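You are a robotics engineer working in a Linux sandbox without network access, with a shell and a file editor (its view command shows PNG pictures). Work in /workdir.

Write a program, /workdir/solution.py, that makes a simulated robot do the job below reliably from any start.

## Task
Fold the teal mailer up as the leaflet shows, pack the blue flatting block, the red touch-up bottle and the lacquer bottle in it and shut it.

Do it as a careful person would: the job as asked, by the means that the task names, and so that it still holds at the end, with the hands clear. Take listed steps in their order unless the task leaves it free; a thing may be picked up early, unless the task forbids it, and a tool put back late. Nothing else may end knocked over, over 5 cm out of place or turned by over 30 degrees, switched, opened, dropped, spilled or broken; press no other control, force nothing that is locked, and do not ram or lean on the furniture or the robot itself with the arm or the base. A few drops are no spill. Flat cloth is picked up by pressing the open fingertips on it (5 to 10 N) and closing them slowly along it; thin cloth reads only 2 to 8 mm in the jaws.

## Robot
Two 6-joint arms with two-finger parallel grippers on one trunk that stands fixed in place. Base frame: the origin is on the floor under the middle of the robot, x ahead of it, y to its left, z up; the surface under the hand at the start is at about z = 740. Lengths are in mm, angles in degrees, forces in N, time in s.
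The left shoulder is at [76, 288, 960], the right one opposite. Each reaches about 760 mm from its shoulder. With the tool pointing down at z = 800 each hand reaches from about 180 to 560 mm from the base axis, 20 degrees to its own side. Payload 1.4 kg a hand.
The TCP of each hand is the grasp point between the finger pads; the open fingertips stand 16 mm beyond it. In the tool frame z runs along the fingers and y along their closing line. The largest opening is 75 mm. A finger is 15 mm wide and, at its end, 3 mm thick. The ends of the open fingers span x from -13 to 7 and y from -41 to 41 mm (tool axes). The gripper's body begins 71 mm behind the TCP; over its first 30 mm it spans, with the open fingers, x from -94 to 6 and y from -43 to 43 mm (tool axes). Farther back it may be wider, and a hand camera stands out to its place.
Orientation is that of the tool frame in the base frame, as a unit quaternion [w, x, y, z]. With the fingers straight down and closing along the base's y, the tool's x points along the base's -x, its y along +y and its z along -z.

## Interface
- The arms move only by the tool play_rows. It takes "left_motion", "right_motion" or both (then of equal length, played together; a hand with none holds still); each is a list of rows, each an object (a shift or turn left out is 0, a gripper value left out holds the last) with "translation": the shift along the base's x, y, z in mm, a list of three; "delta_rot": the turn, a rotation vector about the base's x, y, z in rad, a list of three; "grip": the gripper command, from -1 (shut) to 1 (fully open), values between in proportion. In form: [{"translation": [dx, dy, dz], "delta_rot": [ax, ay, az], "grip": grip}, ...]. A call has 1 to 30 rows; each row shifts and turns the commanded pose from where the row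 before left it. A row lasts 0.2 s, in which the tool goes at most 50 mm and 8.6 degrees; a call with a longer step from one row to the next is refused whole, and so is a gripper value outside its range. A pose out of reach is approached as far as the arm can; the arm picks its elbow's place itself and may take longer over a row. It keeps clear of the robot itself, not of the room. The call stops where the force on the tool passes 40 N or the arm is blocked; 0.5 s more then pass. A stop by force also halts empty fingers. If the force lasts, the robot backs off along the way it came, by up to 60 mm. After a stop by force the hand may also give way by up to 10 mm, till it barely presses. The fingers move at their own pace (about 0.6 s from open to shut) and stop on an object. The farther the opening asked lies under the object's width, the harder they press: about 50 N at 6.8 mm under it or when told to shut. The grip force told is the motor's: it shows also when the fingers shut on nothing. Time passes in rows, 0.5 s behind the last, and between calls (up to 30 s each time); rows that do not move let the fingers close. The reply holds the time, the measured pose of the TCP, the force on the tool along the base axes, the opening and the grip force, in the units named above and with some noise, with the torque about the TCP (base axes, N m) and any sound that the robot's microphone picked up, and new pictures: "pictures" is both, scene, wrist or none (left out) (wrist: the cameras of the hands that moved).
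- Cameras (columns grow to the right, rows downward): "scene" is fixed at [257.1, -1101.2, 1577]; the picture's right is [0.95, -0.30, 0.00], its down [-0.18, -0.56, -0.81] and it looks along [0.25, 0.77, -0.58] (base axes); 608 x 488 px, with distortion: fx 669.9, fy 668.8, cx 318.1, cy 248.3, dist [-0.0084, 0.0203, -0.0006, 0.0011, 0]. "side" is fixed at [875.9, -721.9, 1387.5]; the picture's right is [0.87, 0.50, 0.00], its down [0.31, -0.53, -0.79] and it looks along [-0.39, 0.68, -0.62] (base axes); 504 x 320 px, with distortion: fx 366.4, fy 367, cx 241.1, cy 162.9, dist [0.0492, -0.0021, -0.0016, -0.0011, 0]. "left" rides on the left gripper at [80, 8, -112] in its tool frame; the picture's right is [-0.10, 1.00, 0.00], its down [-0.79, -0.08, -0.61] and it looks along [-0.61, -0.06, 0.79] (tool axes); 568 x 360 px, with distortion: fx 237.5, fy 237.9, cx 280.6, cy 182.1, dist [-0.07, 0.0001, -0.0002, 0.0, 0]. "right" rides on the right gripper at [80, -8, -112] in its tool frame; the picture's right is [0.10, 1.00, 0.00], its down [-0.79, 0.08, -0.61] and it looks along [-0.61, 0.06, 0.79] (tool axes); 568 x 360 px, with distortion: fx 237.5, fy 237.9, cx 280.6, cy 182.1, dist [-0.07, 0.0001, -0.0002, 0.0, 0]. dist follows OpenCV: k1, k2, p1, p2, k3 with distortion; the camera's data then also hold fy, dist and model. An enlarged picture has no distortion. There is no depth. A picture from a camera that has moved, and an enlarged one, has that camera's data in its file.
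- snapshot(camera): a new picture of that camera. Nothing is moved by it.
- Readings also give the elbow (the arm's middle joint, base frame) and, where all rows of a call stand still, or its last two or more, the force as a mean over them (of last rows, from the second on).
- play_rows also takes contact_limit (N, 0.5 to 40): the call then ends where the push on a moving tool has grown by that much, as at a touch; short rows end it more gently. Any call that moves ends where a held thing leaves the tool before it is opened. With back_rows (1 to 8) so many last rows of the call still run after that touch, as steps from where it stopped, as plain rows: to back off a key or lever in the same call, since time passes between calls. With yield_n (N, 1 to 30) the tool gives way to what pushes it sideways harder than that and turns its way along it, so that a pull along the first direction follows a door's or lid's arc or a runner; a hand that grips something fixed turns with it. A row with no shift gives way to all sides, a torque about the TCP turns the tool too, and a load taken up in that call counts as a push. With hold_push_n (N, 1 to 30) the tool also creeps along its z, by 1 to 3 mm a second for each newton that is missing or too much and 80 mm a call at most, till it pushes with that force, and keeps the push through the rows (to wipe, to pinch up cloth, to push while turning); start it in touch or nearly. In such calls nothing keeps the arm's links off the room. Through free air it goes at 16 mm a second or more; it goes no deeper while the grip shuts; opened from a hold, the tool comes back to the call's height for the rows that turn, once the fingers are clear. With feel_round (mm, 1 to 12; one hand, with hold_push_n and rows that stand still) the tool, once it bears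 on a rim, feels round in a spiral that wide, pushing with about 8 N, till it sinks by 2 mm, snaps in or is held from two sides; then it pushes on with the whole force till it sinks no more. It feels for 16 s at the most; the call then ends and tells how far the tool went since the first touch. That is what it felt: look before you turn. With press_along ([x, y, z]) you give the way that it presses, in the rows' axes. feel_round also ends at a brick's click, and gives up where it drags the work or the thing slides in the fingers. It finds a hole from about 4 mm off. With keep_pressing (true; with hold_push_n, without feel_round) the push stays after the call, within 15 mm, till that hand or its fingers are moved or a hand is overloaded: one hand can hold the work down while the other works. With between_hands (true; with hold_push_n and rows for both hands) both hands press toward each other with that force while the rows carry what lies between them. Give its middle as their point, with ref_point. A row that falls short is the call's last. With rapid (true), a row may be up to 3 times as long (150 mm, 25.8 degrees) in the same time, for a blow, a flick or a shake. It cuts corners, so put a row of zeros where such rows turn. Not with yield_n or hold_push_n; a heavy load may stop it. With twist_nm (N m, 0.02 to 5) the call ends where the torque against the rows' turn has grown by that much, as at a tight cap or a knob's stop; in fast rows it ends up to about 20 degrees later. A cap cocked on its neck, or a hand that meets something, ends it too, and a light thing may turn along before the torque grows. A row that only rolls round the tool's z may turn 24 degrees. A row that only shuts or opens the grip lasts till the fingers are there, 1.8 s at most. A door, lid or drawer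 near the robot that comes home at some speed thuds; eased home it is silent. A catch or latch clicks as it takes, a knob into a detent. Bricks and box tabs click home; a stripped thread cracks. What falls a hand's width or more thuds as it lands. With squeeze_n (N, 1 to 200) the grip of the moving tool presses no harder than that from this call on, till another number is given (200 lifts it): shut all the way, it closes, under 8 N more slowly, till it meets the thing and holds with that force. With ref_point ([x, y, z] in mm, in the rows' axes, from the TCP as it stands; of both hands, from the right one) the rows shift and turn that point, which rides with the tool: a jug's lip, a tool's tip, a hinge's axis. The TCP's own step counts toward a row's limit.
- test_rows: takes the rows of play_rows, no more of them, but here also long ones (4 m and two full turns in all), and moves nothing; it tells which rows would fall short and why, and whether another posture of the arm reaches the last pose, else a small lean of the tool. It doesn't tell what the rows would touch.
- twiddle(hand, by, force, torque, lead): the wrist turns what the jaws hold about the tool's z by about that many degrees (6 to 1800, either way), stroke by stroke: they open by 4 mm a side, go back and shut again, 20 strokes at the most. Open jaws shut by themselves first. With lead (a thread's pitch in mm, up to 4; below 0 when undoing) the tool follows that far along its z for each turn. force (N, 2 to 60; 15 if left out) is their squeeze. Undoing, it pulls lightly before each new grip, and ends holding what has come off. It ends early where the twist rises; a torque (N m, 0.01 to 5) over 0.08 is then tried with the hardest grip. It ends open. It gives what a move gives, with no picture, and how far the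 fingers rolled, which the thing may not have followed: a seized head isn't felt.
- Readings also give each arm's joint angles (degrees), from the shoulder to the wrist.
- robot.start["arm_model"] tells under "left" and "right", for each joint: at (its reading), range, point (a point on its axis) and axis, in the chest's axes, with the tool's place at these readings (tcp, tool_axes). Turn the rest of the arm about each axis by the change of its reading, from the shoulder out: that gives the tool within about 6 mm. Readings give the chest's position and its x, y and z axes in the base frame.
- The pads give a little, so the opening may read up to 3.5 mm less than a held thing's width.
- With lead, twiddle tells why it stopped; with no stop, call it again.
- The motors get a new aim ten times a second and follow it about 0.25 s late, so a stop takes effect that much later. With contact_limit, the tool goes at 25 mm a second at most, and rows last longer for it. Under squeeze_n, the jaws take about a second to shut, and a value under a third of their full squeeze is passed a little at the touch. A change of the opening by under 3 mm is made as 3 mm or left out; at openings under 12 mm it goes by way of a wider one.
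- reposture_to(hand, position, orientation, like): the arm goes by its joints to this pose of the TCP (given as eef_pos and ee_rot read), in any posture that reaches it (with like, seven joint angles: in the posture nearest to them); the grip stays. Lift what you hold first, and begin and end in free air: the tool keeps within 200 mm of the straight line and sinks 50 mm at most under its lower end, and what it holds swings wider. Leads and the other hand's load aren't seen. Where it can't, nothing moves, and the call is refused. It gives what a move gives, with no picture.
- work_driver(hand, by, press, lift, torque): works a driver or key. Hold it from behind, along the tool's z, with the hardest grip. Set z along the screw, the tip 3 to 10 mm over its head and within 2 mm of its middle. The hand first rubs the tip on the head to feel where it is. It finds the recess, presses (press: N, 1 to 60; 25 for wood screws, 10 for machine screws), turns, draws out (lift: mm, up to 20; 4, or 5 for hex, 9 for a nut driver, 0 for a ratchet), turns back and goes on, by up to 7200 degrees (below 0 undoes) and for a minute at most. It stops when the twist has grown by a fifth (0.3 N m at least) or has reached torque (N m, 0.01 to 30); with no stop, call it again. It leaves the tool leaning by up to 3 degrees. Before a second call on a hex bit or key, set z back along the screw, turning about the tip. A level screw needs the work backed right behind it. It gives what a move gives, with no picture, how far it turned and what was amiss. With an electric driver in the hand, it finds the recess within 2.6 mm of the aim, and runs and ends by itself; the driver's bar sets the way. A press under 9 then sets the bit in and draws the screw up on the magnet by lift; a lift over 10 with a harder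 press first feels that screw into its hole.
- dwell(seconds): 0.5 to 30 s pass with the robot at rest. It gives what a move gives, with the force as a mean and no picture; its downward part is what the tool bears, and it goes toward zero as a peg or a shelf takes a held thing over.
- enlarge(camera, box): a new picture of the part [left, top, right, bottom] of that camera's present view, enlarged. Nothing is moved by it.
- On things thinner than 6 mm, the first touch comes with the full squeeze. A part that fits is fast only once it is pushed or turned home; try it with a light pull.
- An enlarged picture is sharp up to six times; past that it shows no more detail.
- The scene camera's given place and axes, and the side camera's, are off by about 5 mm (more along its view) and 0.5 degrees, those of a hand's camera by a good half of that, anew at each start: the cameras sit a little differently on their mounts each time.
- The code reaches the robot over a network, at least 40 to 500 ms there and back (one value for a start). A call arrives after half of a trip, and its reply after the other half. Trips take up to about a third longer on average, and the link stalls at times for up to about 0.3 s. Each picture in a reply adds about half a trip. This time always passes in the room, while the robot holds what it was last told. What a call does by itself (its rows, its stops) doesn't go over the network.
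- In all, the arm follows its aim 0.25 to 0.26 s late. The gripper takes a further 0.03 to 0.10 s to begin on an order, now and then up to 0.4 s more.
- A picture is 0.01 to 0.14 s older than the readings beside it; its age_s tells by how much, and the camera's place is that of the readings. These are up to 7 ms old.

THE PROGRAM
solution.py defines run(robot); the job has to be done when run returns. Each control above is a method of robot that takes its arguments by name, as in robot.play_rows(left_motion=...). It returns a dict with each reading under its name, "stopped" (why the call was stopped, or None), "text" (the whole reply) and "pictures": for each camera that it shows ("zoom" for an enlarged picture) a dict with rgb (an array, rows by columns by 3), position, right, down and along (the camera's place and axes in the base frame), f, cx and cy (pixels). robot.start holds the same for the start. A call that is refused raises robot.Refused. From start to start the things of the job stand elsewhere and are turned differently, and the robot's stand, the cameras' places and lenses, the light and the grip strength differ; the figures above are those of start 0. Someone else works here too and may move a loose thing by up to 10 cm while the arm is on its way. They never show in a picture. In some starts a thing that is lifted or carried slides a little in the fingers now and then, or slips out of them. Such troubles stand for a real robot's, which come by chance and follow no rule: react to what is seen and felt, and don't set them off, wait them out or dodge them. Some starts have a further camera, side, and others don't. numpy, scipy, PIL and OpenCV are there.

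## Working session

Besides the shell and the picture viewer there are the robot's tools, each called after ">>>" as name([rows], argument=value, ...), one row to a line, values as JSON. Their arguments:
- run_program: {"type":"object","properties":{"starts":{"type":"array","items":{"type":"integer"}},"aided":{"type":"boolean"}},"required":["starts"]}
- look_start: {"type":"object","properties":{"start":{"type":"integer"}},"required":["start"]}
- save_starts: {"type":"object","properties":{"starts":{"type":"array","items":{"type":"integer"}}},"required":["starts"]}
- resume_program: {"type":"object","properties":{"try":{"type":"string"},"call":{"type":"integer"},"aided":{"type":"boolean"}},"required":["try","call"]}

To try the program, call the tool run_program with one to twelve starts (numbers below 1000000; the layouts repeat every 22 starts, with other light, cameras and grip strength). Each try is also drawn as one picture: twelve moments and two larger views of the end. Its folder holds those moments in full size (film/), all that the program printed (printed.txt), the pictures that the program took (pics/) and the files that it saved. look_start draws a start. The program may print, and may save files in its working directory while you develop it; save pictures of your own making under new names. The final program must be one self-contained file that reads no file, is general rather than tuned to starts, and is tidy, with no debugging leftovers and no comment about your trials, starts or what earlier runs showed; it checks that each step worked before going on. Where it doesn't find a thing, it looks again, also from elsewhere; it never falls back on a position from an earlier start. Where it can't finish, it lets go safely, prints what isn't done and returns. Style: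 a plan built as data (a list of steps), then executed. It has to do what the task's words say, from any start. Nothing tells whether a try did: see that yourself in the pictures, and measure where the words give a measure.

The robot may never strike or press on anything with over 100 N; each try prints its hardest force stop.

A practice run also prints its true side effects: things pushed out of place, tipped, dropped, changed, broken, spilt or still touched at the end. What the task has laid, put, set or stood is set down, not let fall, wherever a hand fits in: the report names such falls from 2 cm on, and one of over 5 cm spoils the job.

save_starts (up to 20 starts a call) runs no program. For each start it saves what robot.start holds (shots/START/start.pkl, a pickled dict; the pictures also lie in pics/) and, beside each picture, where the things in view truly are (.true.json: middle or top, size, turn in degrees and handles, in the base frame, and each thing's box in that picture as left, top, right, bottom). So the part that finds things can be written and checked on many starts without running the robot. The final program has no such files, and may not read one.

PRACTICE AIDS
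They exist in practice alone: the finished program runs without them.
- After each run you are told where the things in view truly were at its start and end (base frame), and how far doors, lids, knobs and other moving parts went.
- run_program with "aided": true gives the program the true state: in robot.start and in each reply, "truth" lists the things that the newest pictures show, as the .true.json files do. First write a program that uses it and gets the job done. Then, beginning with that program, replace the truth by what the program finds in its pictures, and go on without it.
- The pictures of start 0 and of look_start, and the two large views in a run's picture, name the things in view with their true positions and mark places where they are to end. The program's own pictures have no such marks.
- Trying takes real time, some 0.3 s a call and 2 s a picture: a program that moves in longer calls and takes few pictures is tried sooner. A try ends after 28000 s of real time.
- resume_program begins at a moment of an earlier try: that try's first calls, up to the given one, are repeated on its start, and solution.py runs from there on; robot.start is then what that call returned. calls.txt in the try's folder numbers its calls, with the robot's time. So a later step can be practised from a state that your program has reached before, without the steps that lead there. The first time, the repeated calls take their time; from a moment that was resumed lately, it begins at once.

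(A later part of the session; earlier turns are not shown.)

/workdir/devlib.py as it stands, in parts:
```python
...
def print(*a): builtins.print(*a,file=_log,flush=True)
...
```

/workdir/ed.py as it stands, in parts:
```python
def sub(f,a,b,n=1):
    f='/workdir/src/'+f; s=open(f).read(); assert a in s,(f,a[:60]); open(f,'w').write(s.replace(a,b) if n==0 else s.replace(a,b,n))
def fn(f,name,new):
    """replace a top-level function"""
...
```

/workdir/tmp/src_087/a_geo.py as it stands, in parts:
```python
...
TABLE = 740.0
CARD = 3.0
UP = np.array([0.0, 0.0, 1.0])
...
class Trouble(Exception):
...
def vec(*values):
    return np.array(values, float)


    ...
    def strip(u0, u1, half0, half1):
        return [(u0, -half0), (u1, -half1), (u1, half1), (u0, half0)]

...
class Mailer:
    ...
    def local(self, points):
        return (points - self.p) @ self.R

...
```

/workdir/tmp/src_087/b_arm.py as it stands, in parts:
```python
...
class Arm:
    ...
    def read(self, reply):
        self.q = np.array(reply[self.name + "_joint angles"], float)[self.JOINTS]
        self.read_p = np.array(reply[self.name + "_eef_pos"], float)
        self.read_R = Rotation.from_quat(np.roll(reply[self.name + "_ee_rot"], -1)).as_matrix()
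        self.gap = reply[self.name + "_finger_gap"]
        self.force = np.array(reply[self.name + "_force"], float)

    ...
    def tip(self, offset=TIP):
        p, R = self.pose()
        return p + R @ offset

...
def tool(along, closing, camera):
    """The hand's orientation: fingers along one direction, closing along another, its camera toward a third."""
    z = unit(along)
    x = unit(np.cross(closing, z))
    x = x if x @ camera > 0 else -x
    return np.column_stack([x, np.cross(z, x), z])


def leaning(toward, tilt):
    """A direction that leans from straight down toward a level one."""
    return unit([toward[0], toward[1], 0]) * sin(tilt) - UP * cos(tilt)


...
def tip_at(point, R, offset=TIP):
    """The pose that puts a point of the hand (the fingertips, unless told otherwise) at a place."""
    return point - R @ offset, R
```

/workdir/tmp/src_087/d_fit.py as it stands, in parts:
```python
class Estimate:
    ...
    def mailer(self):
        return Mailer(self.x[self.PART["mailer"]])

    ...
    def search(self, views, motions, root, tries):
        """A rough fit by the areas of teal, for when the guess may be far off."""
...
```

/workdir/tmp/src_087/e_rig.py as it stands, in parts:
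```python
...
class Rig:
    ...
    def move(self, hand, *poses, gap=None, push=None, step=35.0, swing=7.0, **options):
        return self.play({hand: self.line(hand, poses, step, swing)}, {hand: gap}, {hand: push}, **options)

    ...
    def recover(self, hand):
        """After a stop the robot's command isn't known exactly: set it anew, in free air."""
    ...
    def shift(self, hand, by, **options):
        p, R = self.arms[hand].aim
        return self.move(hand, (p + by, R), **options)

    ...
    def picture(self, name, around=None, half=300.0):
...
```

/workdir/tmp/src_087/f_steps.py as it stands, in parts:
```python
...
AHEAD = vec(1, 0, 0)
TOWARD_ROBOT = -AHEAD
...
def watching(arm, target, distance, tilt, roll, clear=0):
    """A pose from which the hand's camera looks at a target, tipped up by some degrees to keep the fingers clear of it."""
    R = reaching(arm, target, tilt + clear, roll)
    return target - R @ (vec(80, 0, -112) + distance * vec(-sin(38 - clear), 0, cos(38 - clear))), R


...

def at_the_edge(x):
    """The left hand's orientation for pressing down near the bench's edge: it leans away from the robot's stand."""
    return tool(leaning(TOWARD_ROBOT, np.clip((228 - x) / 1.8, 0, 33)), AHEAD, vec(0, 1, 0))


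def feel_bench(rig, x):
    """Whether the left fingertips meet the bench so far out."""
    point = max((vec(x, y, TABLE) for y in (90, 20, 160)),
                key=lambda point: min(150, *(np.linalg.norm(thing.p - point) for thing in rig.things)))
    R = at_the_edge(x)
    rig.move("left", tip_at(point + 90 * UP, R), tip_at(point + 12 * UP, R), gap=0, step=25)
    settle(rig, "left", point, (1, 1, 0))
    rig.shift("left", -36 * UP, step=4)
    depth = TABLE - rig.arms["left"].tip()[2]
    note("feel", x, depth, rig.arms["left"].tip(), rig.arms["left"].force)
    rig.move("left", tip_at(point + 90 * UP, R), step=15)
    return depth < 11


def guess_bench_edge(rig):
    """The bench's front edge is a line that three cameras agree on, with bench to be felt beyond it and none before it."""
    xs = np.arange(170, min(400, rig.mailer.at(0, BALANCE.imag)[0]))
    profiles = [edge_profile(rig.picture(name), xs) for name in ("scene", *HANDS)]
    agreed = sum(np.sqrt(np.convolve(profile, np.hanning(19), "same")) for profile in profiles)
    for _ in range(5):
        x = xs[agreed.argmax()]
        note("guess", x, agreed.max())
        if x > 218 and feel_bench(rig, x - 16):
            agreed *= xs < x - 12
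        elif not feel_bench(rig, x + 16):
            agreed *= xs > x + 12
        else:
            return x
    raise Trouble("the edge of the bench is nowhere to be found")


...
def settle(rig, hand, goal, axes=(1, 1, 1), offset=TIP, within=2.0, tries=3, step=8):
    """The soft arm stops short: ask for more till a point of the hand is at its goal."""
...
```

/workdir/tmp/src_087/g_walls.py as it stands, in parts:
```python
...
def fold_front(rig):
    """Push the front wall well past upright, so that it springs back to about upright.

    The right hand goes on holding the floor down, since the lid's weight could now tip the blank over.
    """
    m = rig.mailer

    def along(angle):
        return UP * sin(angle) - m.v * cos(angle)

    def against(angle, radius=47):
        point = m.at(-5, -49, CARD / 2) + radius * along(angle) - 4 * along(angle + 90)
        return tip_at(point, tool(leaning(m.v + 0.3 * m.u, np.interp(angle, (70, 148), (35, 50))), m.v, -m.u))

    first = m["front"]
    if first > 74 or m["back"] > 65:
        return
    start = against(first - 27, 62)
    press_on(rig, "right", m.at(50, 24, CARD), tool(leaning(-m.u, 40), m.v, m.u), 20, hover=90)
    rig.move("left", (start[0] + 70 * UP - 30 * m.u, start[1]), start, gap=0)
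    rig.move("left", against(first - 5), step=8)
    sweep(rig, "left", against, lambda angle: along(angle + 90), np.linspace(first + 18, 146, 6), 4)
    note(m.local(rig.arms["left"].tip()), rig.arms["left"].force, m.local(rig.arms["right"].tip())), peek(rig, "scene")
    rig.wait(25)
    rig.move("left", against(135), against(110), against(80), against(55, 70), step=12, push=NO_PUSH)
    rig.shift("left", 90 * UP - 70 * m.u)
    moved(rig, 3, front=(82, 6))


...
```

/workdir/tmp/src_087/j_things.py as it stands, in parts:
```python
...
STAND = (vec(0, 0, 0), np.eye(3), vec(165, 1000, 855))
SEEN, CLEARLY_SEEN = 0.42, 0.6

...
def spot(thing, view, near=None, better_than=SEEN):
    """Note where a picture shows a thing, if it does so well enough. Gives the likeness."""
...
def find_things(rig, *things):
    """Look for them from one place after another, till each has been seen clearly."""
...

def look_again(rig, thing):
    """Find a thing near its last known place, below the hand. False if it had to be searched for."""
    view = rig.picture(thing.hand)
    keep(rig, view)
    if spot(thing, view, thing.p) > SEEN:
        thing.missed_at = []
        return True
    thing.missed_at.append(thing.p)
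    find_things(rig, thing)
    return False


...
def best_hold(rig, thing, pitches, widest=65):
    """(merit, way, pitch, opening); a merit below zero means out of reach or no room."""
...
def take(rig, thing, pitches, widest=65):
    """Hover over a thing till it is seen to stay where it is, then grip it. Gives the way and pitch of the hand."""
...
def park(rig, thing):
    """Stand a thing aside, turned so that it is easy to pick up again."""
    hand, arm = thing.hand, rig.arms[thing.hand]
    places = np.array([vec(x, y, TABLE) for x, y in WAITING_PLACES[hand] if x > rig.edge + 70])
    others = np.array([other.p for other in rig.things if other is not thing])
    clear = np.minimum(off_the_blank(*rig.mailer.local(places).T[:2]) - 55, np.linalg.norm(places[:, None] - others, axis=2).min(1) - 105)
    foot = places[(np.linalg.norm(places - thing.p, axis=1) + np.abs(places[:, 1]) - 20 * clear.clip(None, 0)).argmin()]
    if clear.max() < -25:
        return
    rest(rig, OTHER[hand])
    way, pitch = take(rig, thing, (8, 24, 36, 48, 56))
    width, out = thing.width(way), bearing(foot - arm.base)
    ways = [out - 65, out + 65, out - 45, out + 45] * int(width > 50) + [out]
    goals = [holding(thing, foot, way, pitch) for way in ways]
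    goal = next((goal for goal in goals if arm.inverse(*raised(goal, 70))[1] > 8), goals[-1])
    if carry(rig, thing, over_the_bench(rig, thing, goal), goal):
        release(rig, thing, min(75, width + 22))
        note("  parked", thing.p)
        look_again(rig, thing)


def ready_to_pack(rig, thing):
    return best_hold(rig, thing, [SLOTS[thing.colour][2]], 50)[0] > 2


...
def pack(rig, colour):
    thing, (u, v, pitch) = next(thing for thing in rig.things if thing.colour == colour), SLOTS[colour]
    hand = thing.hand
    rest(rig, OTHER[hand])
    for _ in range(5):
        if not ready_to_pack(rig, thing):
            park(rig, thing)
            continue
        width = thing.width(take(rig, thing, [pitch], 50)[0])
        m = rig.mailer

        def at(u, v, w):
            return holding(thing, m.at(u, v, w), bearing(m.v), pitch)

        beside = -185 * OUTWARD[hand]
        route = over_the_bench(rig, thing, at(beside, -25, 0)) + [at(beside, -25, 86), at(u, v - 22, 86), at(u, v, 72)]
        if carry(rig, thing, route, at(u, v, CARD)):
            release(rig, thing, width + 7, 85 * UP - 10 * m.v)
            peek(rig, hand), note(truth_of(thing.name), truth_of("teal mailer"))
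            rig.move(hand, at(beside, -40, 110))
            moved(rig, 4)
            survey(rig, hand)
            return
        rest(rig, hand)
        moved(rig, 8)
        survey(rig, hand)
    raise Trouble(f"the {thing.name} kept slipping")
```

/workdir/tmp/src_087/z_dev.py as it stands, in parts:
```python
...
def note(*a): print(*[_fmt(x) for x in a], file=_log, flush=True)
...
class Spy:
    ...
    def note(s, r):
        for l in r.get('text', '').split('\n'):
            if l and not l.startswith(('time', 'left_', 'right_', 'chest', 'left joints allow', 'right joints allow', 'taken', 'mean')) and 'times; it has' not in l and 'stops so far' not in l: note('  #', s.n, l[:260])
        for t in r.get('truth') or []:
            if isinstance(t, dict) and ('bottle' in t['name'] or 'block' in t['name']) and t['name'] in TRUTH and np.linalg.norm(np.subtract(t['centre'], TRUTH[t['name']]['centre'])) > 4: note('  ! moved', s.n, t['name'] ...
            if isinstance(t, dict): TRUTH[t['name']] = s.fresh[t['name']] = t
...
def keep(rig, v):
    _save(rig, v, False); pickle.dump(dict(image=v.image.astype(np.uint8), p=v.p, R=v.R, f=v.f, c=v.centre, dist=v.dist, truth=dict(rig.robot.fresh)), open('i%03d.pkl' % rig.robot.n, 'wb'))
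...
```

```bash
cd /workdir; for x in 068_start9:218 068_start9:397 068_start9:440 070_start3:187 070_start9:375 071_start5:236 071_start5:468 071_start5:495 071_start5:566; do r=${x%:*}; n=${x#*:}; echo "== $x"; grep -E "^($((n-2))|$((n-1))|$n) " runs/$r/trace.txt | cut -c1-140; done; grep "# 236" runs/087_start23/log.txt; sed -n '234,238p' runs/087_start23/calls.txt
```

```text
== 068_start9:218
== 068_start9:397
== 068_start9:440
== 070_start3:187
== 070_start9:375
== 071_start5:236
234 sweep l tip[ -3 -28 38] aim[ 0 -20 43] g0 F[ 1 -3 3] | r tip[53 22 3] aim[50 24 3] g0 F[ 0 -1 22]
235 sweep l tip[ -4 -23 32] aim[-1 -6 36] g0 F[-2 -8 7] | r tip[53 22 3] aim[50 24 3] g0 F[ 1 -1 22]
236 sweep l tip[ -3 -12 39] aim[-2 1 35] g0 F[ 1 -1 3] | r tip[47 26 8] aim[50 24 3] g0 F[0 0 0]
== 071_start5:468
466 close_side l tip[-24 -56 34] aim[-25 -50 37] g2 F[4 4 5] | r tip[ 81 -10 22] aim[84 -4 23] g2 F[ 1 -2 28]
467 close_side l tip[-24 -56 34] aim[-25 -50 37] g2 F[3 2 8] | r tip[ 83 -12 22] aim[84 -4 23] g2 F[ 0 -2 34]
468 close_side l tip[-22 -54 37] aim[-25 -50 37] g2 F[ 1 2 -1] | r tip[ 82 -13 19] aim[84 -4 23] g2 F[ 0 -2 26]
== 071_start5:495
493 close_side l tip[-21 -54 37] aim[-25 -50 37] g2 F[ 2 1 -1] | r tip[ 82 -14 25] aim[84 -4 23] g2 F[ 2 -2 28]
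494 close_side l tip[-21 -54 37] aim[-25 -50 37] g2 F[ 2 2 -2] | r tip[ 84 -17 23] aim[84 -4 23] g2 F[ 3 -3 34]
495 close_side l tip[-20 -53 38] aim[-25 -50 37] g2 F[ 0 1 -1] | r tip[79 -6 31] aim[84 -4 23] g2 F[ 0 -1 1]
== 071_start5:566
564 close_side l tip[-37 -61 33] aim[-37 -51 37] g2 F[4 2 4] | r tip[ 79 -15 23] aim[84 -4 23] g2 F[ 0 0 24]
565 close_side l tip[-37 -61 33] aim[-37 -51 37] g2 F[5 2 4] | r tip[ 80 -17 20] aim[84 -4 23] g2 F[ 2 -1 35]
566 close_side l tip[-34 -57 37] aim[-37 -51 37] g2 F[ 1 1 -1] | r tip[77 -4 28] aim[84 -4 23] g2 F[-1 -1 1]
# 236 stopped in row 1 (right hand): the force on the tool passed its limit at 40 N (the readings are from after the stop); the commanded pose is now the measured one
234 354.4 s play_rows
235 355.3 s play_rows
236 356.4 s play_rows
237 356.6 s enlarge
238 382.4 s dwellgrep: runs/068_start9/trace.txt: No such file or directory
grep: runs/068_start9/trace.txt: No such file or directory
grep: runs/068_start9/trace.txt: No such file or directory
grep: runs/070_start3/trace.txt: No such file or directory
grep: runs/070_start9/trace.txt: No such file or directory
```

```bash
cd /workdir; grep -A6 "^guess" runs/087_start18/log.txt | cut -c1-300; grep -H "^feel" runs/087*/log.txt | cut -c10-100; grep -B1 -A3 "feel_bench" runs/087_start18/trace.txt | cut -c1-80; grep -h "  # " runs/087*/log.txt | sed 's/^ *# [0-9]* //; s/[0-9.]\+/N/g' | cut -c1-130 | sort | uniq -c | sort -rn | head -20
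```

```text
guess 200.0 3.1
# 49 left hand out of reach, approached as far as the arm can: row 15 (row 15: the arm would meet the robot's body; short by 12.0 mm and 0.0 degrees)
feel 216.0 -29.1 [218. 90.7 769.1] [-0.9 -0.5 1.1]
edge 199.0 0.23 200.0
== step 1 turn the blank to face the robot call 55
-- clear_bench [] 55
spot cream left 0.78 [454.8 145.1 760. ] 0.00 True T[452, 140, 760] y104.0 t0
start0/log.txt:feel 265 23.1 [265.4 159.6 716.9] [0.4 0.3 0.4]
start0/log.txt:feel 297 0.56 [296.7 160.7 739.4] [-5.2 -0.7 22.5]
start17/log.txt:feel 224 -21.5 [225.1 89.7 761.5] [0. 0.7 0.5]
start18/log.txt:feel 216.0 -29.1 [218. 90.7 769.1] [-0.9 -0.5 1.1]
start23/log.txt:feel 275 23.1 [274.4 20. 716.9] [0.8 0.1 0.6]
start23/log.txt:feel 307 -2.4 [308.1 18.3 742.4] [-2.2 1.9 13.2]
start24/log.txt:feel 229 25.3 [228.4 160.6 714.7] [-0.7 -0.1 1.7]
start24/log.txt:feel 261 1.66 [260.8 161.8 738.3] [-5.5 -0.6 26.2]
start26/log.txt:feel 231 22.9 [231.6 89.1 717.1] [0. 0.5 0.3]
start26/log.txt:feel 263 -0.73 [262.5 90.1 740.7] [-3.5 1.3 21.2]
start30/log.txt:feel 219 20.0 [212.9 95.5 720. ] [-0.7 0. 2.6]
start30/log.txt:feel 251 -2.8 [250.8 88.9 742.8] [-4.2 -0.1 24.3]
start5/log.txt:feel 321 16.5 [318.8 89.2 723.5] [-0.6 -0.7 3.8]
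start5/log.txt:feel 353 -2.9 [352.4 90.5 742.9] [-4.6 0.5 16.4]
48 find_bench_edge l tip[ 385 -313 202] aim[ 386 -311 204] g75 F[-1 0 1] | r tip
49 feel_bench l tip[286 -83 66] aim[286 -81 12] g0 F[0 1 0] | r tip[-45 189 203]
50 shift l tip[285 -83 29] aim[286 -83 30] g0 F[0 1 1] | r tip[-45 189 203] aim[
51 feel_bench l tip[287 -81 86] aim[286 -81 90] g0 F[ 1 -1 0] | r tip[-45 189 20
52 find_bench_edge l tip[278 -91 139] aim[275 -90 144] g75 F[ 2 0 -1] | r tip[-4
53 call l tip[278 -91 139] aim[275 -90 144] g75 F[ 2 0 -1] | r tip[-45 189 203] 
54 find_bench_edge l tip[ 387 -310 202] aim[ 386 -311 204] g75 F[1 2 0] | r tip[
```

```bash
cd /workdir; cat > tmp/e1.py <<'E'
exec(open('/workdir/ed.py').read())
fn('f_steps.py','at_the_edge','''
def at_the_edge(x, upright=228):
    """The left hand's orientation for pressing down near the bench's edge: it leans away from the robot's stand."""
    return tool(leaning(TOWARD_ROBOT, np.clip((upright - x) / 1.8, 0, 33)), AHEAD, vec(0, 1, 0))
''')
fn('f_steps.py','feel_bench','''
def feel_bench(rig, x):
    """Whether the left fingertips meet the bench so far out. None if they cannot get there."""
    point = max((vec(x, y, TABLE) for y in (90, 20, 160)),
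                key=lambda point: min(150, *(np.linalg.norm(thing.p - point) for thing in rig.things)))
    R = at_the_edge(x, 260)
    reached = rig.move("left", tip_at(point + 90 * UP, R), tip_at(point + 12 * UP, R), gap=0, step=25)
    if reached:
        settle(rig, "left", point, (1, 1, 0))
        reached = rig.shift("left", -30 * UP, step=4)
    depth = TABLE - rig.arms["left"].tip()[2]
    note("feel", x, depth, reached, rig.arms["left"].tip(), rig.arms["left"].force)
    rig.move("left", tip_at(point + 90 * UP, R), step=15)
    rig.recover("left")
    return bool(depth < 8) if reached else None
''')
sub('f_steps.py','feel_bench(rig, x - 16)','feel_bench(rig, x - 19)')
sub('f_steps.py','elif not feel_bench(rig, x + 16):','elif feel_bench(rig, x + 16) is False:')
sub('g_walls.py','m.at(50, 24, CARD)','m.at(50, 26, CARD)')
sub('g_walls.py','np.linspace(first + 18, 146, 6), 4)','np.linspace(first + 18, 143, 6), 4, 20)')
fn('j_things.py','look_again','''
def in_box(rig, thing, margin=0):
    u, v, _ = rig.mailer.local(thing.p)
    return bool(rig.locked) and abs(u) < 77 + margin and abs(v) < 46 + margin


def look_again(rig, thing):
    """Find a thing near its last known place, below the hand. False if it had to be searched for."""
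    if in_box(rig, thing, 50):
        rig.move(thing.hand, watching(rig.arms[thing.hand], thing.p, 300, -25, 0, 25))
    view = rig.picture(thing.hand)
    keep(rig, view)
    if spot(thing, view, thing.p) > SEEN:
        thing.missed_at = []
        return True
    thing.missed_at.append(thing.p)
    find_things(rig, thing)
    return False
''')
sub('j_things.py','take(rig, thing, (8, 24, 36, 48, 56))','take(rig, thing, PITCHES)')
sub('j_things.py','SEEN, CLEARLY_SEEN','PITCHES = (8, 24, 36, 48, 56)\nSEEN, CLEARLY_SEEN')
sub('j_things.py','''        if not ready_to_pack(rig, thing):
            park(rig, thing)
            continue
''','''        if not ready_to_pack(rig, thing):
            if in_box(rig, thing) and best_hold(rig, thing, PITCHES)[0] < 0:
                print(f"The {thing.name} slipped into the box, where the fingers do not fit round it.")
                return
            park(rig, thing)
            continue
''')
E
python tmp/e1.py; grep -h "^look.*back=[6-9]" runs/087_start{0,5,18,23,24,26,30}/log.txt | grep -v "FE=\|BE=" | sed 's/.*true//' | grep -o "back=[0-9]*\|front=[0-9]*" | tr '\n' ' '; ./mk.sh 15 087 12 | grep 17
```

```text
front= front= front= front= runs/087_start17/log.txt:== step 12 pack the blue flatting block call 495
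```

>>> resume_program(try="087_start17", call=495, aided=true)

```text
start 17: the program ran to its end; ended at 1028 s after 149 calls; force stops 0; side effects: none; picture: runs/088_start17/film.png
truly, at the start (base frame, mm): teal mailer middle [546.0, 104.0, 741.0], turned 108.0 degrees; blue flatting block middle [310.0, -202.0, 750.0], turned -135.0 degrees; teal mailer inside top [542.0, 102.0, 743.0], turned 108.0 degrees; red touch-up bottle middle [277.0, 453.0, 760.0], turned -65.0 degrees; lacquer bottle middle [477.0, 384.0, 760.0], turned -81.0 degrees; teal mailer tuck flap middle [320.0, 31.0, 741.0], turned to -0.0 degrees (shut 90.0, open 0.0); teal mailer lid middle [392.0, 54.0, 741.0], turned to -0.0 degrees (shut 90.0, open 0.0); teal mailer left lid wing middle [423.0, -39.0, 741.0], turned to 0.0 degrees (shut 90.0, open 0.0); teal mailer right lid wing middle [363.0, 148.0, 741.0], turned to 0.0 degrees (shut 90.0, open 0.0); teal mailer right inner wall middle [488.0, 284.0, 741.0], turned to -0.0 degrees (shut 90.0, open 0.0); teal mailer back wall middle [468.0, 79.0, 741.0], turned to -0.0 degrees (shut 90.0, open 0.0); teal mailer right back ear middle [438.0, 178.0, 741.0], turned to 0.0 degrees (shut 90.0, open 0.0); teal mailer right wall top middle [499.0, 251.0, 741.0], turned to -0.0 degrees (shut 90.0, open 0.0); teal mailer left back ear middle [502.0, -20.0, 741.0], turned to 0.0 degrees (shut 90.0, open 0.0); teal mailer right outer wall middle [510.0, 216.0, 741.0], turned to -0.0 degrees (shut 90.0, open 0.0); teal mailer left outer wall middle [582.0, -9.0, 741.0], turned to -0.0 degrees (shut 90.0, open 0.0)
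truly, at the end (base frame, mm): teal mailer middle [494.0, -210.0, 790.0], turned -85.0 degrees; blue flatting block middle [389.0, -40.0, 750.0], turned 176.0 degrees; teal mailer inside top [496.0, -210.0, 786.0], turned -85.0 degrees; red touch-up bottle middle [532.0, -72.0, 760.0], turned -86.0 degrees; lacquer bottle middle [473.0, 442.0, 760.0], turned -73.0 degrees; teal mailer right front ear middle [533.0, -289.0, 818.0], turned to 89.6 degrees (shut 90.0, open 0.0); teal mailer front wall middle [526.0, -207.0, 839.0], turned to 90.1 degrees (shut 90.0, open 0.0); teal mailer right outer wall middle [535.0, -293.0, 790.0], turned to 89.6 degrees (shut 90.0, open 0.0); teal mailer right inner wall middle [535.0, -285.0, 790.0], turned to 89.6 degrees (shut 90.0, open 0.0); teal mailer right back ear middle [532.0, -289.0, 763.0], turned to 89.8 degrees (shut 90.0, open 0.0); teal mailer right wall top middle [566.0, -286.0, 790.0], turned to 89.7 degrees (shut 90.0, open 0.0); teal mailer left front ear middle [517.0, -125.0, 818.0], turned to 89.4 degrees (shut 90.0, open 0.0); teal mailer back wall middle [526.0, -207.0, 742.0], turned to 90.1 degrees (shut 90.0, open 0.0); teal mailer left inner wall middle [520.0, -128.0, 790.0], turned to 89.1 degrees (shut 90.0, open 0.0); teal mailer left outer wall middle [519.0, -121.0, 790.0], turned to 89.6 degrees (shut 90.0, open 0.0); teal mailer left back ear middle [517.0, -125.0, 763.0], turned to 89.4 degrees (shut 90.0, open 0.0)
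truly, parts that move: teal mailer tuck flap turns from 90 (shut) to 0 (open) degrees: -0 at the start, -1.1 to 1.1 on the way, -0.5 at the end; teal mailer lid turns from 90 (shut) to 0 (open) degrees: -0 at the start, -1.8 to 13 on the way, 0.2 at the end; teal mailer left lid wing turns from 90 (shut) to 0 (open) degrees: 0 at the start, 0 to 1.1 on the way, 0.6 at the end; teal mailer right lid wing turns from 90 (shut) to 0 (open) degrees: 0 at the start, -1.4 to 7.4 on the way, 0.1 at the end; teal mailer right inner wall turns from 90 (shut) to 0 (open) degrees: -0 at the start, -0.1 to 110.5 on the way, 89.6 at the end; teal mailer back wall turns from 90 (shut) to 0 (open) degrees: -0 at the start, -0.1 to 146.8 on the way, 90.1 at the end; teal mailer right back ear turns from 90 (shut) to 0 (open) degrees: 0 at the start, -24.9 to 166.4 on the way, 89.8 at the end; teal mailer right wall top turns from 90 (shut) to 0 (open) degrees: -0 at the start, -0.5 to 98.6 on the way, 89.7 at the end
Could not pack the red touch-up bottle: the mailer is not where it should be
Could not pack the red touch-up bottle: the mailer is not where it should be
Could not pack the red touch-up bottle: the left hand cannot get at the red touch-up bottle
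```

```bash
cd /workdir; cut -c1-190 runs/088_start17/log.txt | head -34; awk '$1>=504 && $1<=528' runs/088_start17/trace.txt | sed 's/l tip.*| r/r/' | cut -c1-100
```

```text
== step 12 pack the blue flatting block call 495
-- pack [blue] 495
spot blue right 0.84 [ 586.8 -319.1 750. ] -2.0 True T[577, -307, 750] y179.0 t0
gap 37.5 [ 588.9 -320.2 747.1] -2.0 29 13.9
! moved 503 blue fl [577.0 -309.0 750.0] [383.0 -42.0 823.0] 1
! moved 504 blue fl [383.0 -42.0 823.0] [388.0 -38.0 823.0] 1
# 505 stopped in row 4 (right hand): the held thing left the tool; the commanded pose is now the measured one
! moved 505 blue fl [388.0 -38.0 823.0] [390.0 -37.0 755.0] 2
SLIP 0.00 [403.1 -42.7 791.6] stopped in row 4 (right hand): the held thing left the tool; the commanded pose is now the measured one
# 509 right hand out of reach, approached as far as the arm can: row 8 (row 8: joint 4 at its end (1 is at the shoulder); short by 3.0 mm and 2.0 degrees)
! moved 509 blue fl [390.0 -37.0 753.0] [392.0 -37.0 757.0] 5
spot blue right 0.98 [403.7 -41.7 750. ] -4.0 True T[392, -37, 757] y177.0 t5
! moved 511 blue fl [392.0 -37.0 757.0] [390.0 -37.0 753.0] 0
look 515 [0.77 0.60] [404.5 -13.7 740. 0. -0. -94.2] front=90 back=90 LFE=90 LBE=90 LO=90 LT=90 LI=90 RFE=90 RBE=90 RO=90 RT=90 RI=90 | true [387.0, -12.0, 741.0] y-93.0 t0 back=89 front=90 
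# 519 right hand out of reach, approached as far as the arm can: row 8 (row 8: joint 4 at its end (1 is at the shoulder); short by 4.0 mm and 2.0 degrees)
! moved 519 blue fl [390.0 -37.0 753.0] [394.0 -38.0 757.0] 5
spot blue right 0.98 [408.3 -43.2 750. ] -2.0 True T[394, -38, 757] y179.0 t5
! moved 521 blue fl [394.0 -38.0 757.0] [393.0 -38.0 753.0] 0
gap 37.5 [412.3 -43. 749. ] -2.0 36 1.45
! moved 525 blue fl [394.0 -40.0 753.0] [574.0 -310.0 844.0] 0
! moved 526 blue fl [574.0 -310.0 844.0] [575.0 -310.0 764.0] 0
! moved 527 blue fl [575.0 -310.0 764.0] [572.0 -310.0 760.0] 0
! moved 528 blue fl [572.0 -310.0 760.0] [572.0 -310.0 753.0] 0
parked [ 584. -320.3 750. ]
spot blue right 0.84 [ 584.5 -321.4 750. ] -2.0 True T[572, -310, 750] y179.0 t0
spot blue right 0.84 [ 583.8 -322.2 750. ] -2.0 True T[572, -310, 750] y179.0 t0
gap 37.5 [ 586.1 -324. 746.7] -2.0 29 13.9
! moved 540 blue fl [572.0 -313.0 750.0] [385.0 -41.0 822.0] 1
! moved 541 blue fl [385.0 -41.0 822.0] [389.0 -38.0 822.0] 1
! moved 542 blue fl [389.0 -38.0 822.0] [389.0 -40.0 763.0] 1
! moved 543 blue fl [389.0 -40.0 763.0] [389.0 -40.0 758.0] 1
! moved 544 blue fl [389.0 -40.0 758.0] [389.0 -40.0 753.0] 1
peek 547 [443.0, -15.0, 790.0] y-89.0 t90 back=90 front=90 LBE=89 LFE=89 LI=88 LO=90 RBE=90 RFE=90 RI=89 RO=90 RT=90
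T[389, -40, 750] y176.0 t0 T[443, -15, 790] y-89.0 t90
504 shift r tip[30 6 82] aim[28 7 81] g38 F[ 1 -1 1]
505 carry r tip[29 5 52] aim[31 5 20] g0 F[0 1 0]
506 release r tip[29 5 51] aim[29 5 52] g50 F[0 0 0]
507 shift r tip[ 31 4 115] aim[ 29 5 120] g50 F[ 1 -1 -1]
508 pack r tip[ 31 4 115] aim[ 29 5 120] g50 F[ 0 0 -1]
509 look_again r tip[ 22 14 174] aim[ 21 15 174] g50 F[ 0 -2 0]
510 carry r tip[ 22 14 174] aim[ 22 14 174] g50 F[ 0 -2 0]
511 pack r tip[324 -87 201] aim[323 -90 204] g50 F[ 0 -1 0]
512 pack r tip[323 -89 202] aim[323 -90 204] g50 F[ 0 -1 0]
513 pack r tip[114 -72 203] aim[113 -72 202] g50 F[-1 0 1]
514 _dev_look r tip[114 -72 203] aim[113 -72 202] g50 F[-1 0 1]
515 _dev_look r tip[114 -72 203] aim[113 -72 202] g50 F[-1 0 1]
516 park r tip[114 -76 203] aim[114 -76 202] g50 F[0 0 0]
517 park r tip[114 -76 203] aim[114 -76 202] g50 F[ 0 -1 0]
518 take r tip[30 3 84] aim[28 4 84] g50 F[1 0 0]
519 look_again r tip[ 20 9 173] aim[ 20 11 174] g50 F[ 1 -2 -1]
520 take r tip[ 20 9 173] aim[ 20 9 173] g50 F[ 1 -2 -1]
521 take r tip[30 9 76] aim[29 9 81] g50 F[0 0 0]
522 take r tip[28 10 18] aim[29 9 17] g50 F[0 0 0]
523 shift r tip[28 10 9] aim[30 8 8] g50 F[0 0 0]
524 take r tip[29 10 9] aim[30 8 8] g38 F[0 0 1]
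525 carry r tip[293 206 97] aim[292 206 98] g38 F[-1 -1 -1]
526 carry r tip[292 208 17] aim[292 206 17] g38 F[-1 0 0]
527 shift r tip[292 205 13] aim[292 203 13] g38 F[0 1 0]
528 shift r tip[291 205 7] aim[292 203 7] g38 F[ 0 1 -1]
```

View /workdir/runs/088_start17/film.png

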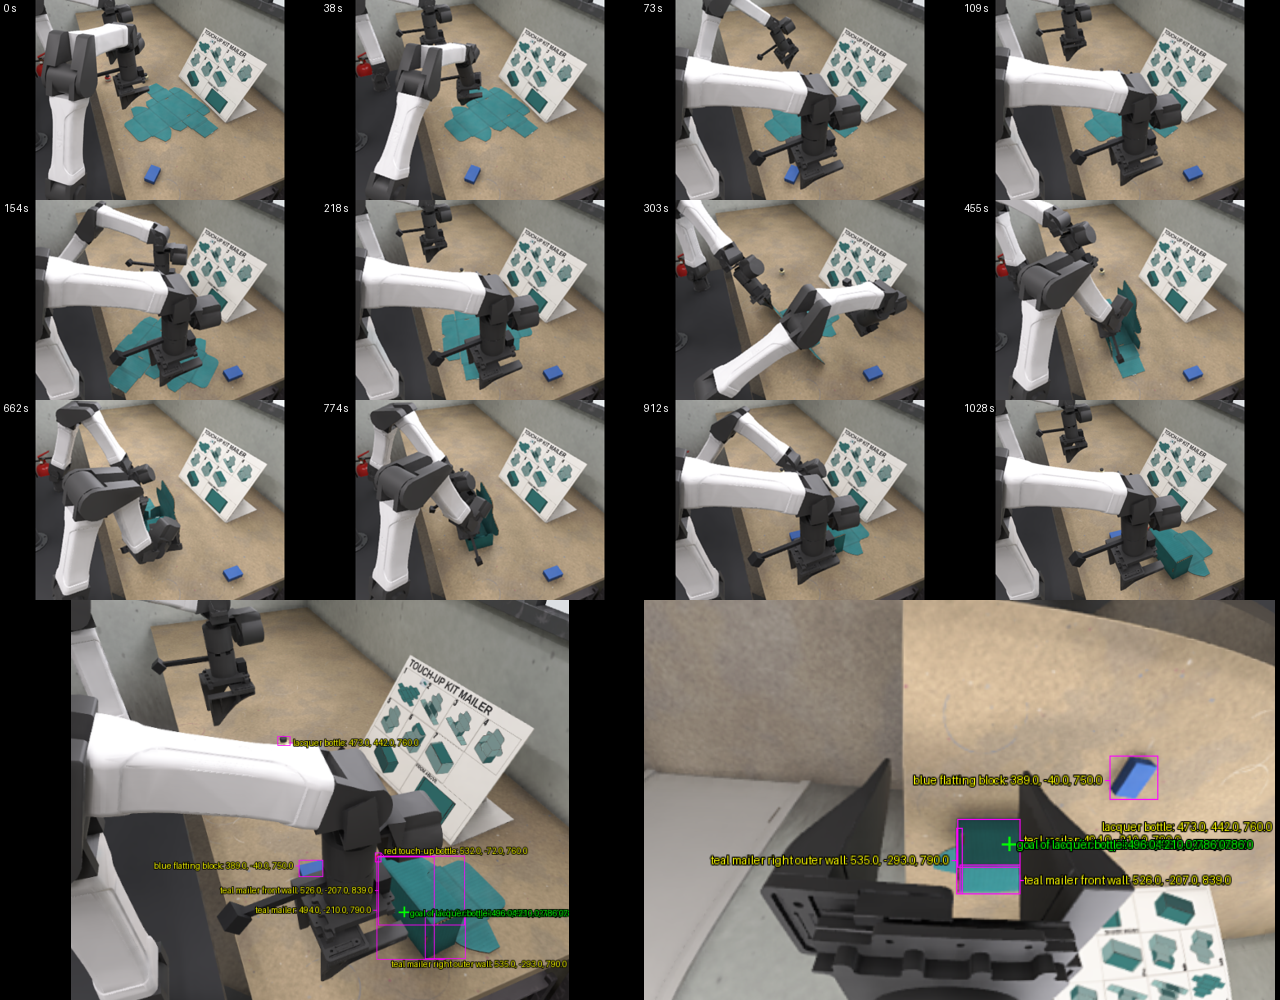

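```bash
cd /workdir; cat > tmp/jumps.py <<'E'
import re,glob,sys,numpy as np
for f in sorted(glob.glob('runs/0[3-9]*/log.txt')+glob.glob('runs/1*/log.txt')):
    last=None; step=''; prev=''; lastgap=-99; held=False
    for l in open(f):
        if l.startswith('-- '): prev=step; step=l.split()[1]
        m=re.search(r'(?:true|peek \d+) \[([-\d.]+), ([-\d.]+), ([-\d.]+)\]',l)
        if m:
            p=np.array([float(x) for x in m.groups()])
            if last is not None and np.linalg.norm(p-last[0])>28 and not ({step,last[1]}&{'turn_blank','overhang_front','lift_blank','fold_back','take_front','hold_front'}): print(f[5:-8],'mailer',last[1],step,last[0],p)
            last=(p,step)
        if l.startswith('  gap') or l.startswith('gap'): held=True
        if 'parked' in l or l.strip().startswith('peek') : held=False
        if '! moved' in l and not held: print(f[5:-8],step,l.strip()[:90])
E
python tmp/jumps.py | awk '{c[$1]++; if (c[$1]<=2) print}' | cut -c1-130 | tail -40
```

```text
071_start0 mailer close_side close_side [425. -23. 741.] [457.  16. 741.]
071_start12 hold_front ! moved 563 blue fl [393.0 -54.0 753.0] [386.0 -44.0 753.0] 0
071_start12 hold_front ! moved 563 red tou [427.0 5.0 763.0] [409.0 19.0 763.0] 0
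071_start14 clear_bench ! moved 118 blue fl [618.0 -130.0 750.0] [624.0 -130.0 751.0] 1
071_start14 hold_front ! moved 542 blue fl [439.0 -41.0 753.0] [426.0 -46.0 754.0] 1
071_start17 hold_front ! moved 595 red tou [409.0 30.0 763.0] [399.0 36.0 764.0] 1
071_start17 hold_front ! moved 595 lacquer [375.0 21.0 763.0] [368.0 22.0 764.0] 1
071_start5 mailer close_side close_side [418. -56. 742.] [434. -80. 741.]
071_start7 pack ! moved 447 blue fl [590.0 -359.0 750.0] [589.0 -365.0 750.0] 0
071_start7 hold_front ! moved 531 blue fl [396.0 -50.0 753.0] [387.0 -42.0 754.0] 0
071_start9 shut_lid ! moved 620 blue fl [411.0 -47.0 753.0] [407.0 -49.0 753.0] 0
078_start14 tuck_in ! moved 632 blue fl [427.0 -45.0 753.0] [422.0 -46.0 753.0] 0
078_start14 tuck_in ! moved 632 red tou [446.0 21.0 763.0] [442.0 19.0 763.0] 0
079_start14 tuck_in ! moved 644 blue fl [432.0 -48.0 753.0] [437.0 -43.0 753.0] 0
079_start14 tuck_in ! moved 644 red tou [449.0 20.0 763.0] [453.0 26.0 763.0] 0
080_start14 tuck_in ! moved 636 blue fl [427.0 -45.0 753.0] [421.0 -47.0 753.0] 0
080_start14 tuck_in ! moved 636 lacquer [414.0 11.0 763.0] [410.0 10.0 763.0] 0
081_start14 tuck_in ! moved 637 blue fl [427.0 -45.0 753.0] [420.0 -47.0 753.0] 0
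081_start14 tuck_in ! moved 637 red tou [446.0 21.0 763.0] [440.0 19.0 763.0] 0
082_start14 tuck_in ! moved 651 blue fl [422.0 -47.0 753.0] [426.0 -44.0 753.0] 0
082_start14 tuck_in ! moved 651 red tou [441.0 20.0 763.0] [445.0 23.0 763.0] 0
084_start14 tuck_in ! moved 637 blue fl [423.0 -45.0 753.0] [416.0 -46.0 753.0] 0
084_start14 tuck_in ! moved 637 red tou [441.0 21.0 763.0] [436.0 21.0 763.0] 0
085_start14 tuck_in ! moved 635 blue fl [427.0 -45.0 753.0] [423.0 -46.0 753.0] 0
087_start0 hold_front ! moved 536 blue fl [412.0 -56.0 753.0] [407.0 -45.0 754.0] 0
087_start0 hold_front ! moved 536 red tou [440.0 5.0 763.0] [423.0 20.0 763.0] 0
087_start18 pack ! moved 520 lacquer [450.0 433.0 760.0] [449.0 437.0 760.0] 0
087_start18 hold_front ! moved 536 blue fl [414.0 -46.0 753.0] [401.0 -42.0 754.0] 1
087_start23 hold_front ! moved 576 lacquer [400.0 20.0 763.0] [405.0 20.0 763.0] 0
087_start23 hold_front ! moved 579 blue fl [416.0 -36.0 753.0] [405.0 -34.0 754.0] 1
087_start24 clear_bench ! moved 60 red tou [426.0 88.0 760.0] [512.0 121.0 760.0] 0
087_start24 pack ! moved 539 lacquer [537.0 431.0 760.0] [536.0 435.0 760.0] 0
087_start26 hold_front ! moved 549 blue fl [417.0 -43.0 753.0] [396.0 -43.0 753.0] 0
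087_start26 hold_front ! moved 549 red tou [439.0 21.0 763.0] [414.0 22.0 763.0] 0
087_start30 hold_front ! moved 545 blue fl [421.0 -32.0 753.0] [407.0 -30.0 754.0] 1
087_start30 hold_front ! moved 545 red tou [451.0 32.0 763.0] [426.0 38.0 764.0] 1
087_start5 hold_front ! moved 545 blue fl [437.0 -71.0 753.0] [443.0 -71.0 753.0] 0
087_start5 hold_front ! moved 545 red tou [468.0 -7.0 763.0] [474.0 -7.0 763.0] 0
088_start17 mailer pack pack [387. -12. 741.] [443. -15. 790.]
088_start17 mailer pack pack [443. -15. 790.] [ 466. -113.  790.]
```

```bash
cd /workdir; python tmp/jumps.py > tmp/j.txt; python - <<'E'
import re,numpy as np
seen=set()
for l in open('/workdir/tmp/j.txt'):
    m=re.findall(r'\[([-\d. ]+)\]',l)
    if len(m)==2:
        a,b=[np.array([float(x) for x in s.split()]) for s in m]
        k=l.split()[0]
        if np.linalg.norm(a-b)>28 and abs(a[2]-b[2])<4 and k not in seen: seen.add(k); print(l.strip()[:120])
E
sed -n '/== step 1 /,/== step 2/p' runs/087_start24/log.txt | head -12 | cut -c1-130; awk '$1>=55 && $1<=62' runs/087_start24/trace.txt | cut -c1-70
```

```text
032_start8 mailer   [431.  30. 742.] [468.  46. 741.]
033_start8 mailer   [489.  18. 742.] [431. -54. 742.]
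034_start8 mailer   [354. -29. 746.] [416. -58. 743.]
044_start8 mailer   [412.  12. 741.] [449.   8. 742.]
046_start8 mailer   [433.   1. 741.] [386.  -4. 741.]
050_start8 mailer   [415.   4. 742.] [436. -17. 741.]
057_start8 mailer   [413.  -2. 741.] [403.  74. 741.]
064_start0  ! moved 47 red tou [708.0 124.0 760.0] [686.0 104.0 760.0] 0
064_start17 mailer   [478.  65. 742.] [440. -16. 742.]
064_start2 mailer   [499. -28. 742.] [481. -73. 742.]
064_start20 mailer   [396. -31. 742.] [395.  13. 742.]
065_start0 mailer   [400. -36. 741.] [405.  16. 742.]
065_start17 mailer   [475.  67. 742.] [439. -16. 742.]
066_start0  ! moved 83 blue fl [496.0 -311.0 750.0] [503.0 -369.0 751.0] 1
066_start17 mailer   [475.  68. 742.] [440. -15. 742.]
066_start3 mailer   [435.  15. 741.] [329.  19. 742.]
068_start0 mailer close_side close_side [424. -32. 741.] [443.   2. 741.]
070_start14 shut_lid ! moved 634 blue fl [384.0 -43.0 753.0] [336.0 -123.0 753.0] 0
070_start17 mailer press_back press_back [352.  24. 749.] [309.  46. 750.]
070_start6 shut_lid ! moved 637 blue fl [408.0 -41.0 753.0] [425.0 -1.00 753.0] 0
070_start9 mailer close_side let_go [407. -27. 742.] [425. -50. 741.]
071_start0 clear_bench ! moved 86 blue fl [496.0 -311.0 750.0] [444.0 -321.0 750.0] 0
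071_start5 mailer close_side close_side [418. -56. 742.] [434. -80. 741.]
087_start24 clear_bench ! moved 60 red tou [426.0 88.0 760.0] [512.0 121.0 760.0] 0
088_start17 mailer pack pack [443. -15. 790.] [ 466. -113.  790.]
== step 1 turn the blank to face the robot call 54
-- clear_bench [] 54
spot red left 0.77 [422.8 90.8 760. ] 0.00 True T[426, 88, 760] y-51.0 t0
! moved 60 red tou [426.0 88.0 760.0] [512.0 121.0 760.0] 0
gap 0.00 [425.9 90.7 751.1] -30.0 8 13.6
spot red left 0.78 [510.5 124.8 760. ] 0.00 True T[512, 121, 760] y-50.0 t0
spot red left 0.77 [509.6 127.8 760. ] 0.00 True T[512, 121, 760] y-50.0 t0
gap 30.8 [511.3 127. 751.6] -20.9 24 14.0
! moved 75 red tou [513.0 122.0 760.0] [416.0 434.0 767.0] 1
! moved 76 red tou [416.0 434.0 767.0] [423.0 437.0 771.0] 1
! moved 77 red tou [423.0 437.0 771.0] [419.0 435.0 769.0] 1
! moved 81 red tou [421.0 435.0 766.0] [422.0 436.0 760.0] 1
55 park l tip[ -60 -452 201] aim[ -60 -449 204] g75 F[ 0 -1 0] | r tip
56 take l tip[ -24 -186 89] aim[ -25 -182 88] g58 F[ 1 -3 0] | r tip[3
57 take l tip[ -24 -186 89] aim[ -25 -182 88] g58 F[ 1 -3 0] | r tip[3
58 take l tip[ -28 -177 85] aim[ -30 -174 85] g58 F[ 1 -3 -1] | r tip[
59 shift l tip[ -30 -173 85] aim[ -31 -171 85] g58 F[ 0 -1 0] | r tip[
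60 take l tip[ -30 -175 24] aim[ -30 -174 21] g58 F[0 0 1] | r tip[324
61 shift l tip[ -28 -174 11] aim[ -29 -173 10] g58 F[ 1 -1 0] | r tip[
62 shift l tip[ -30 -175 12] aim[ -30 -173 12] g58 F[-1 1 0] | r tip[3
```

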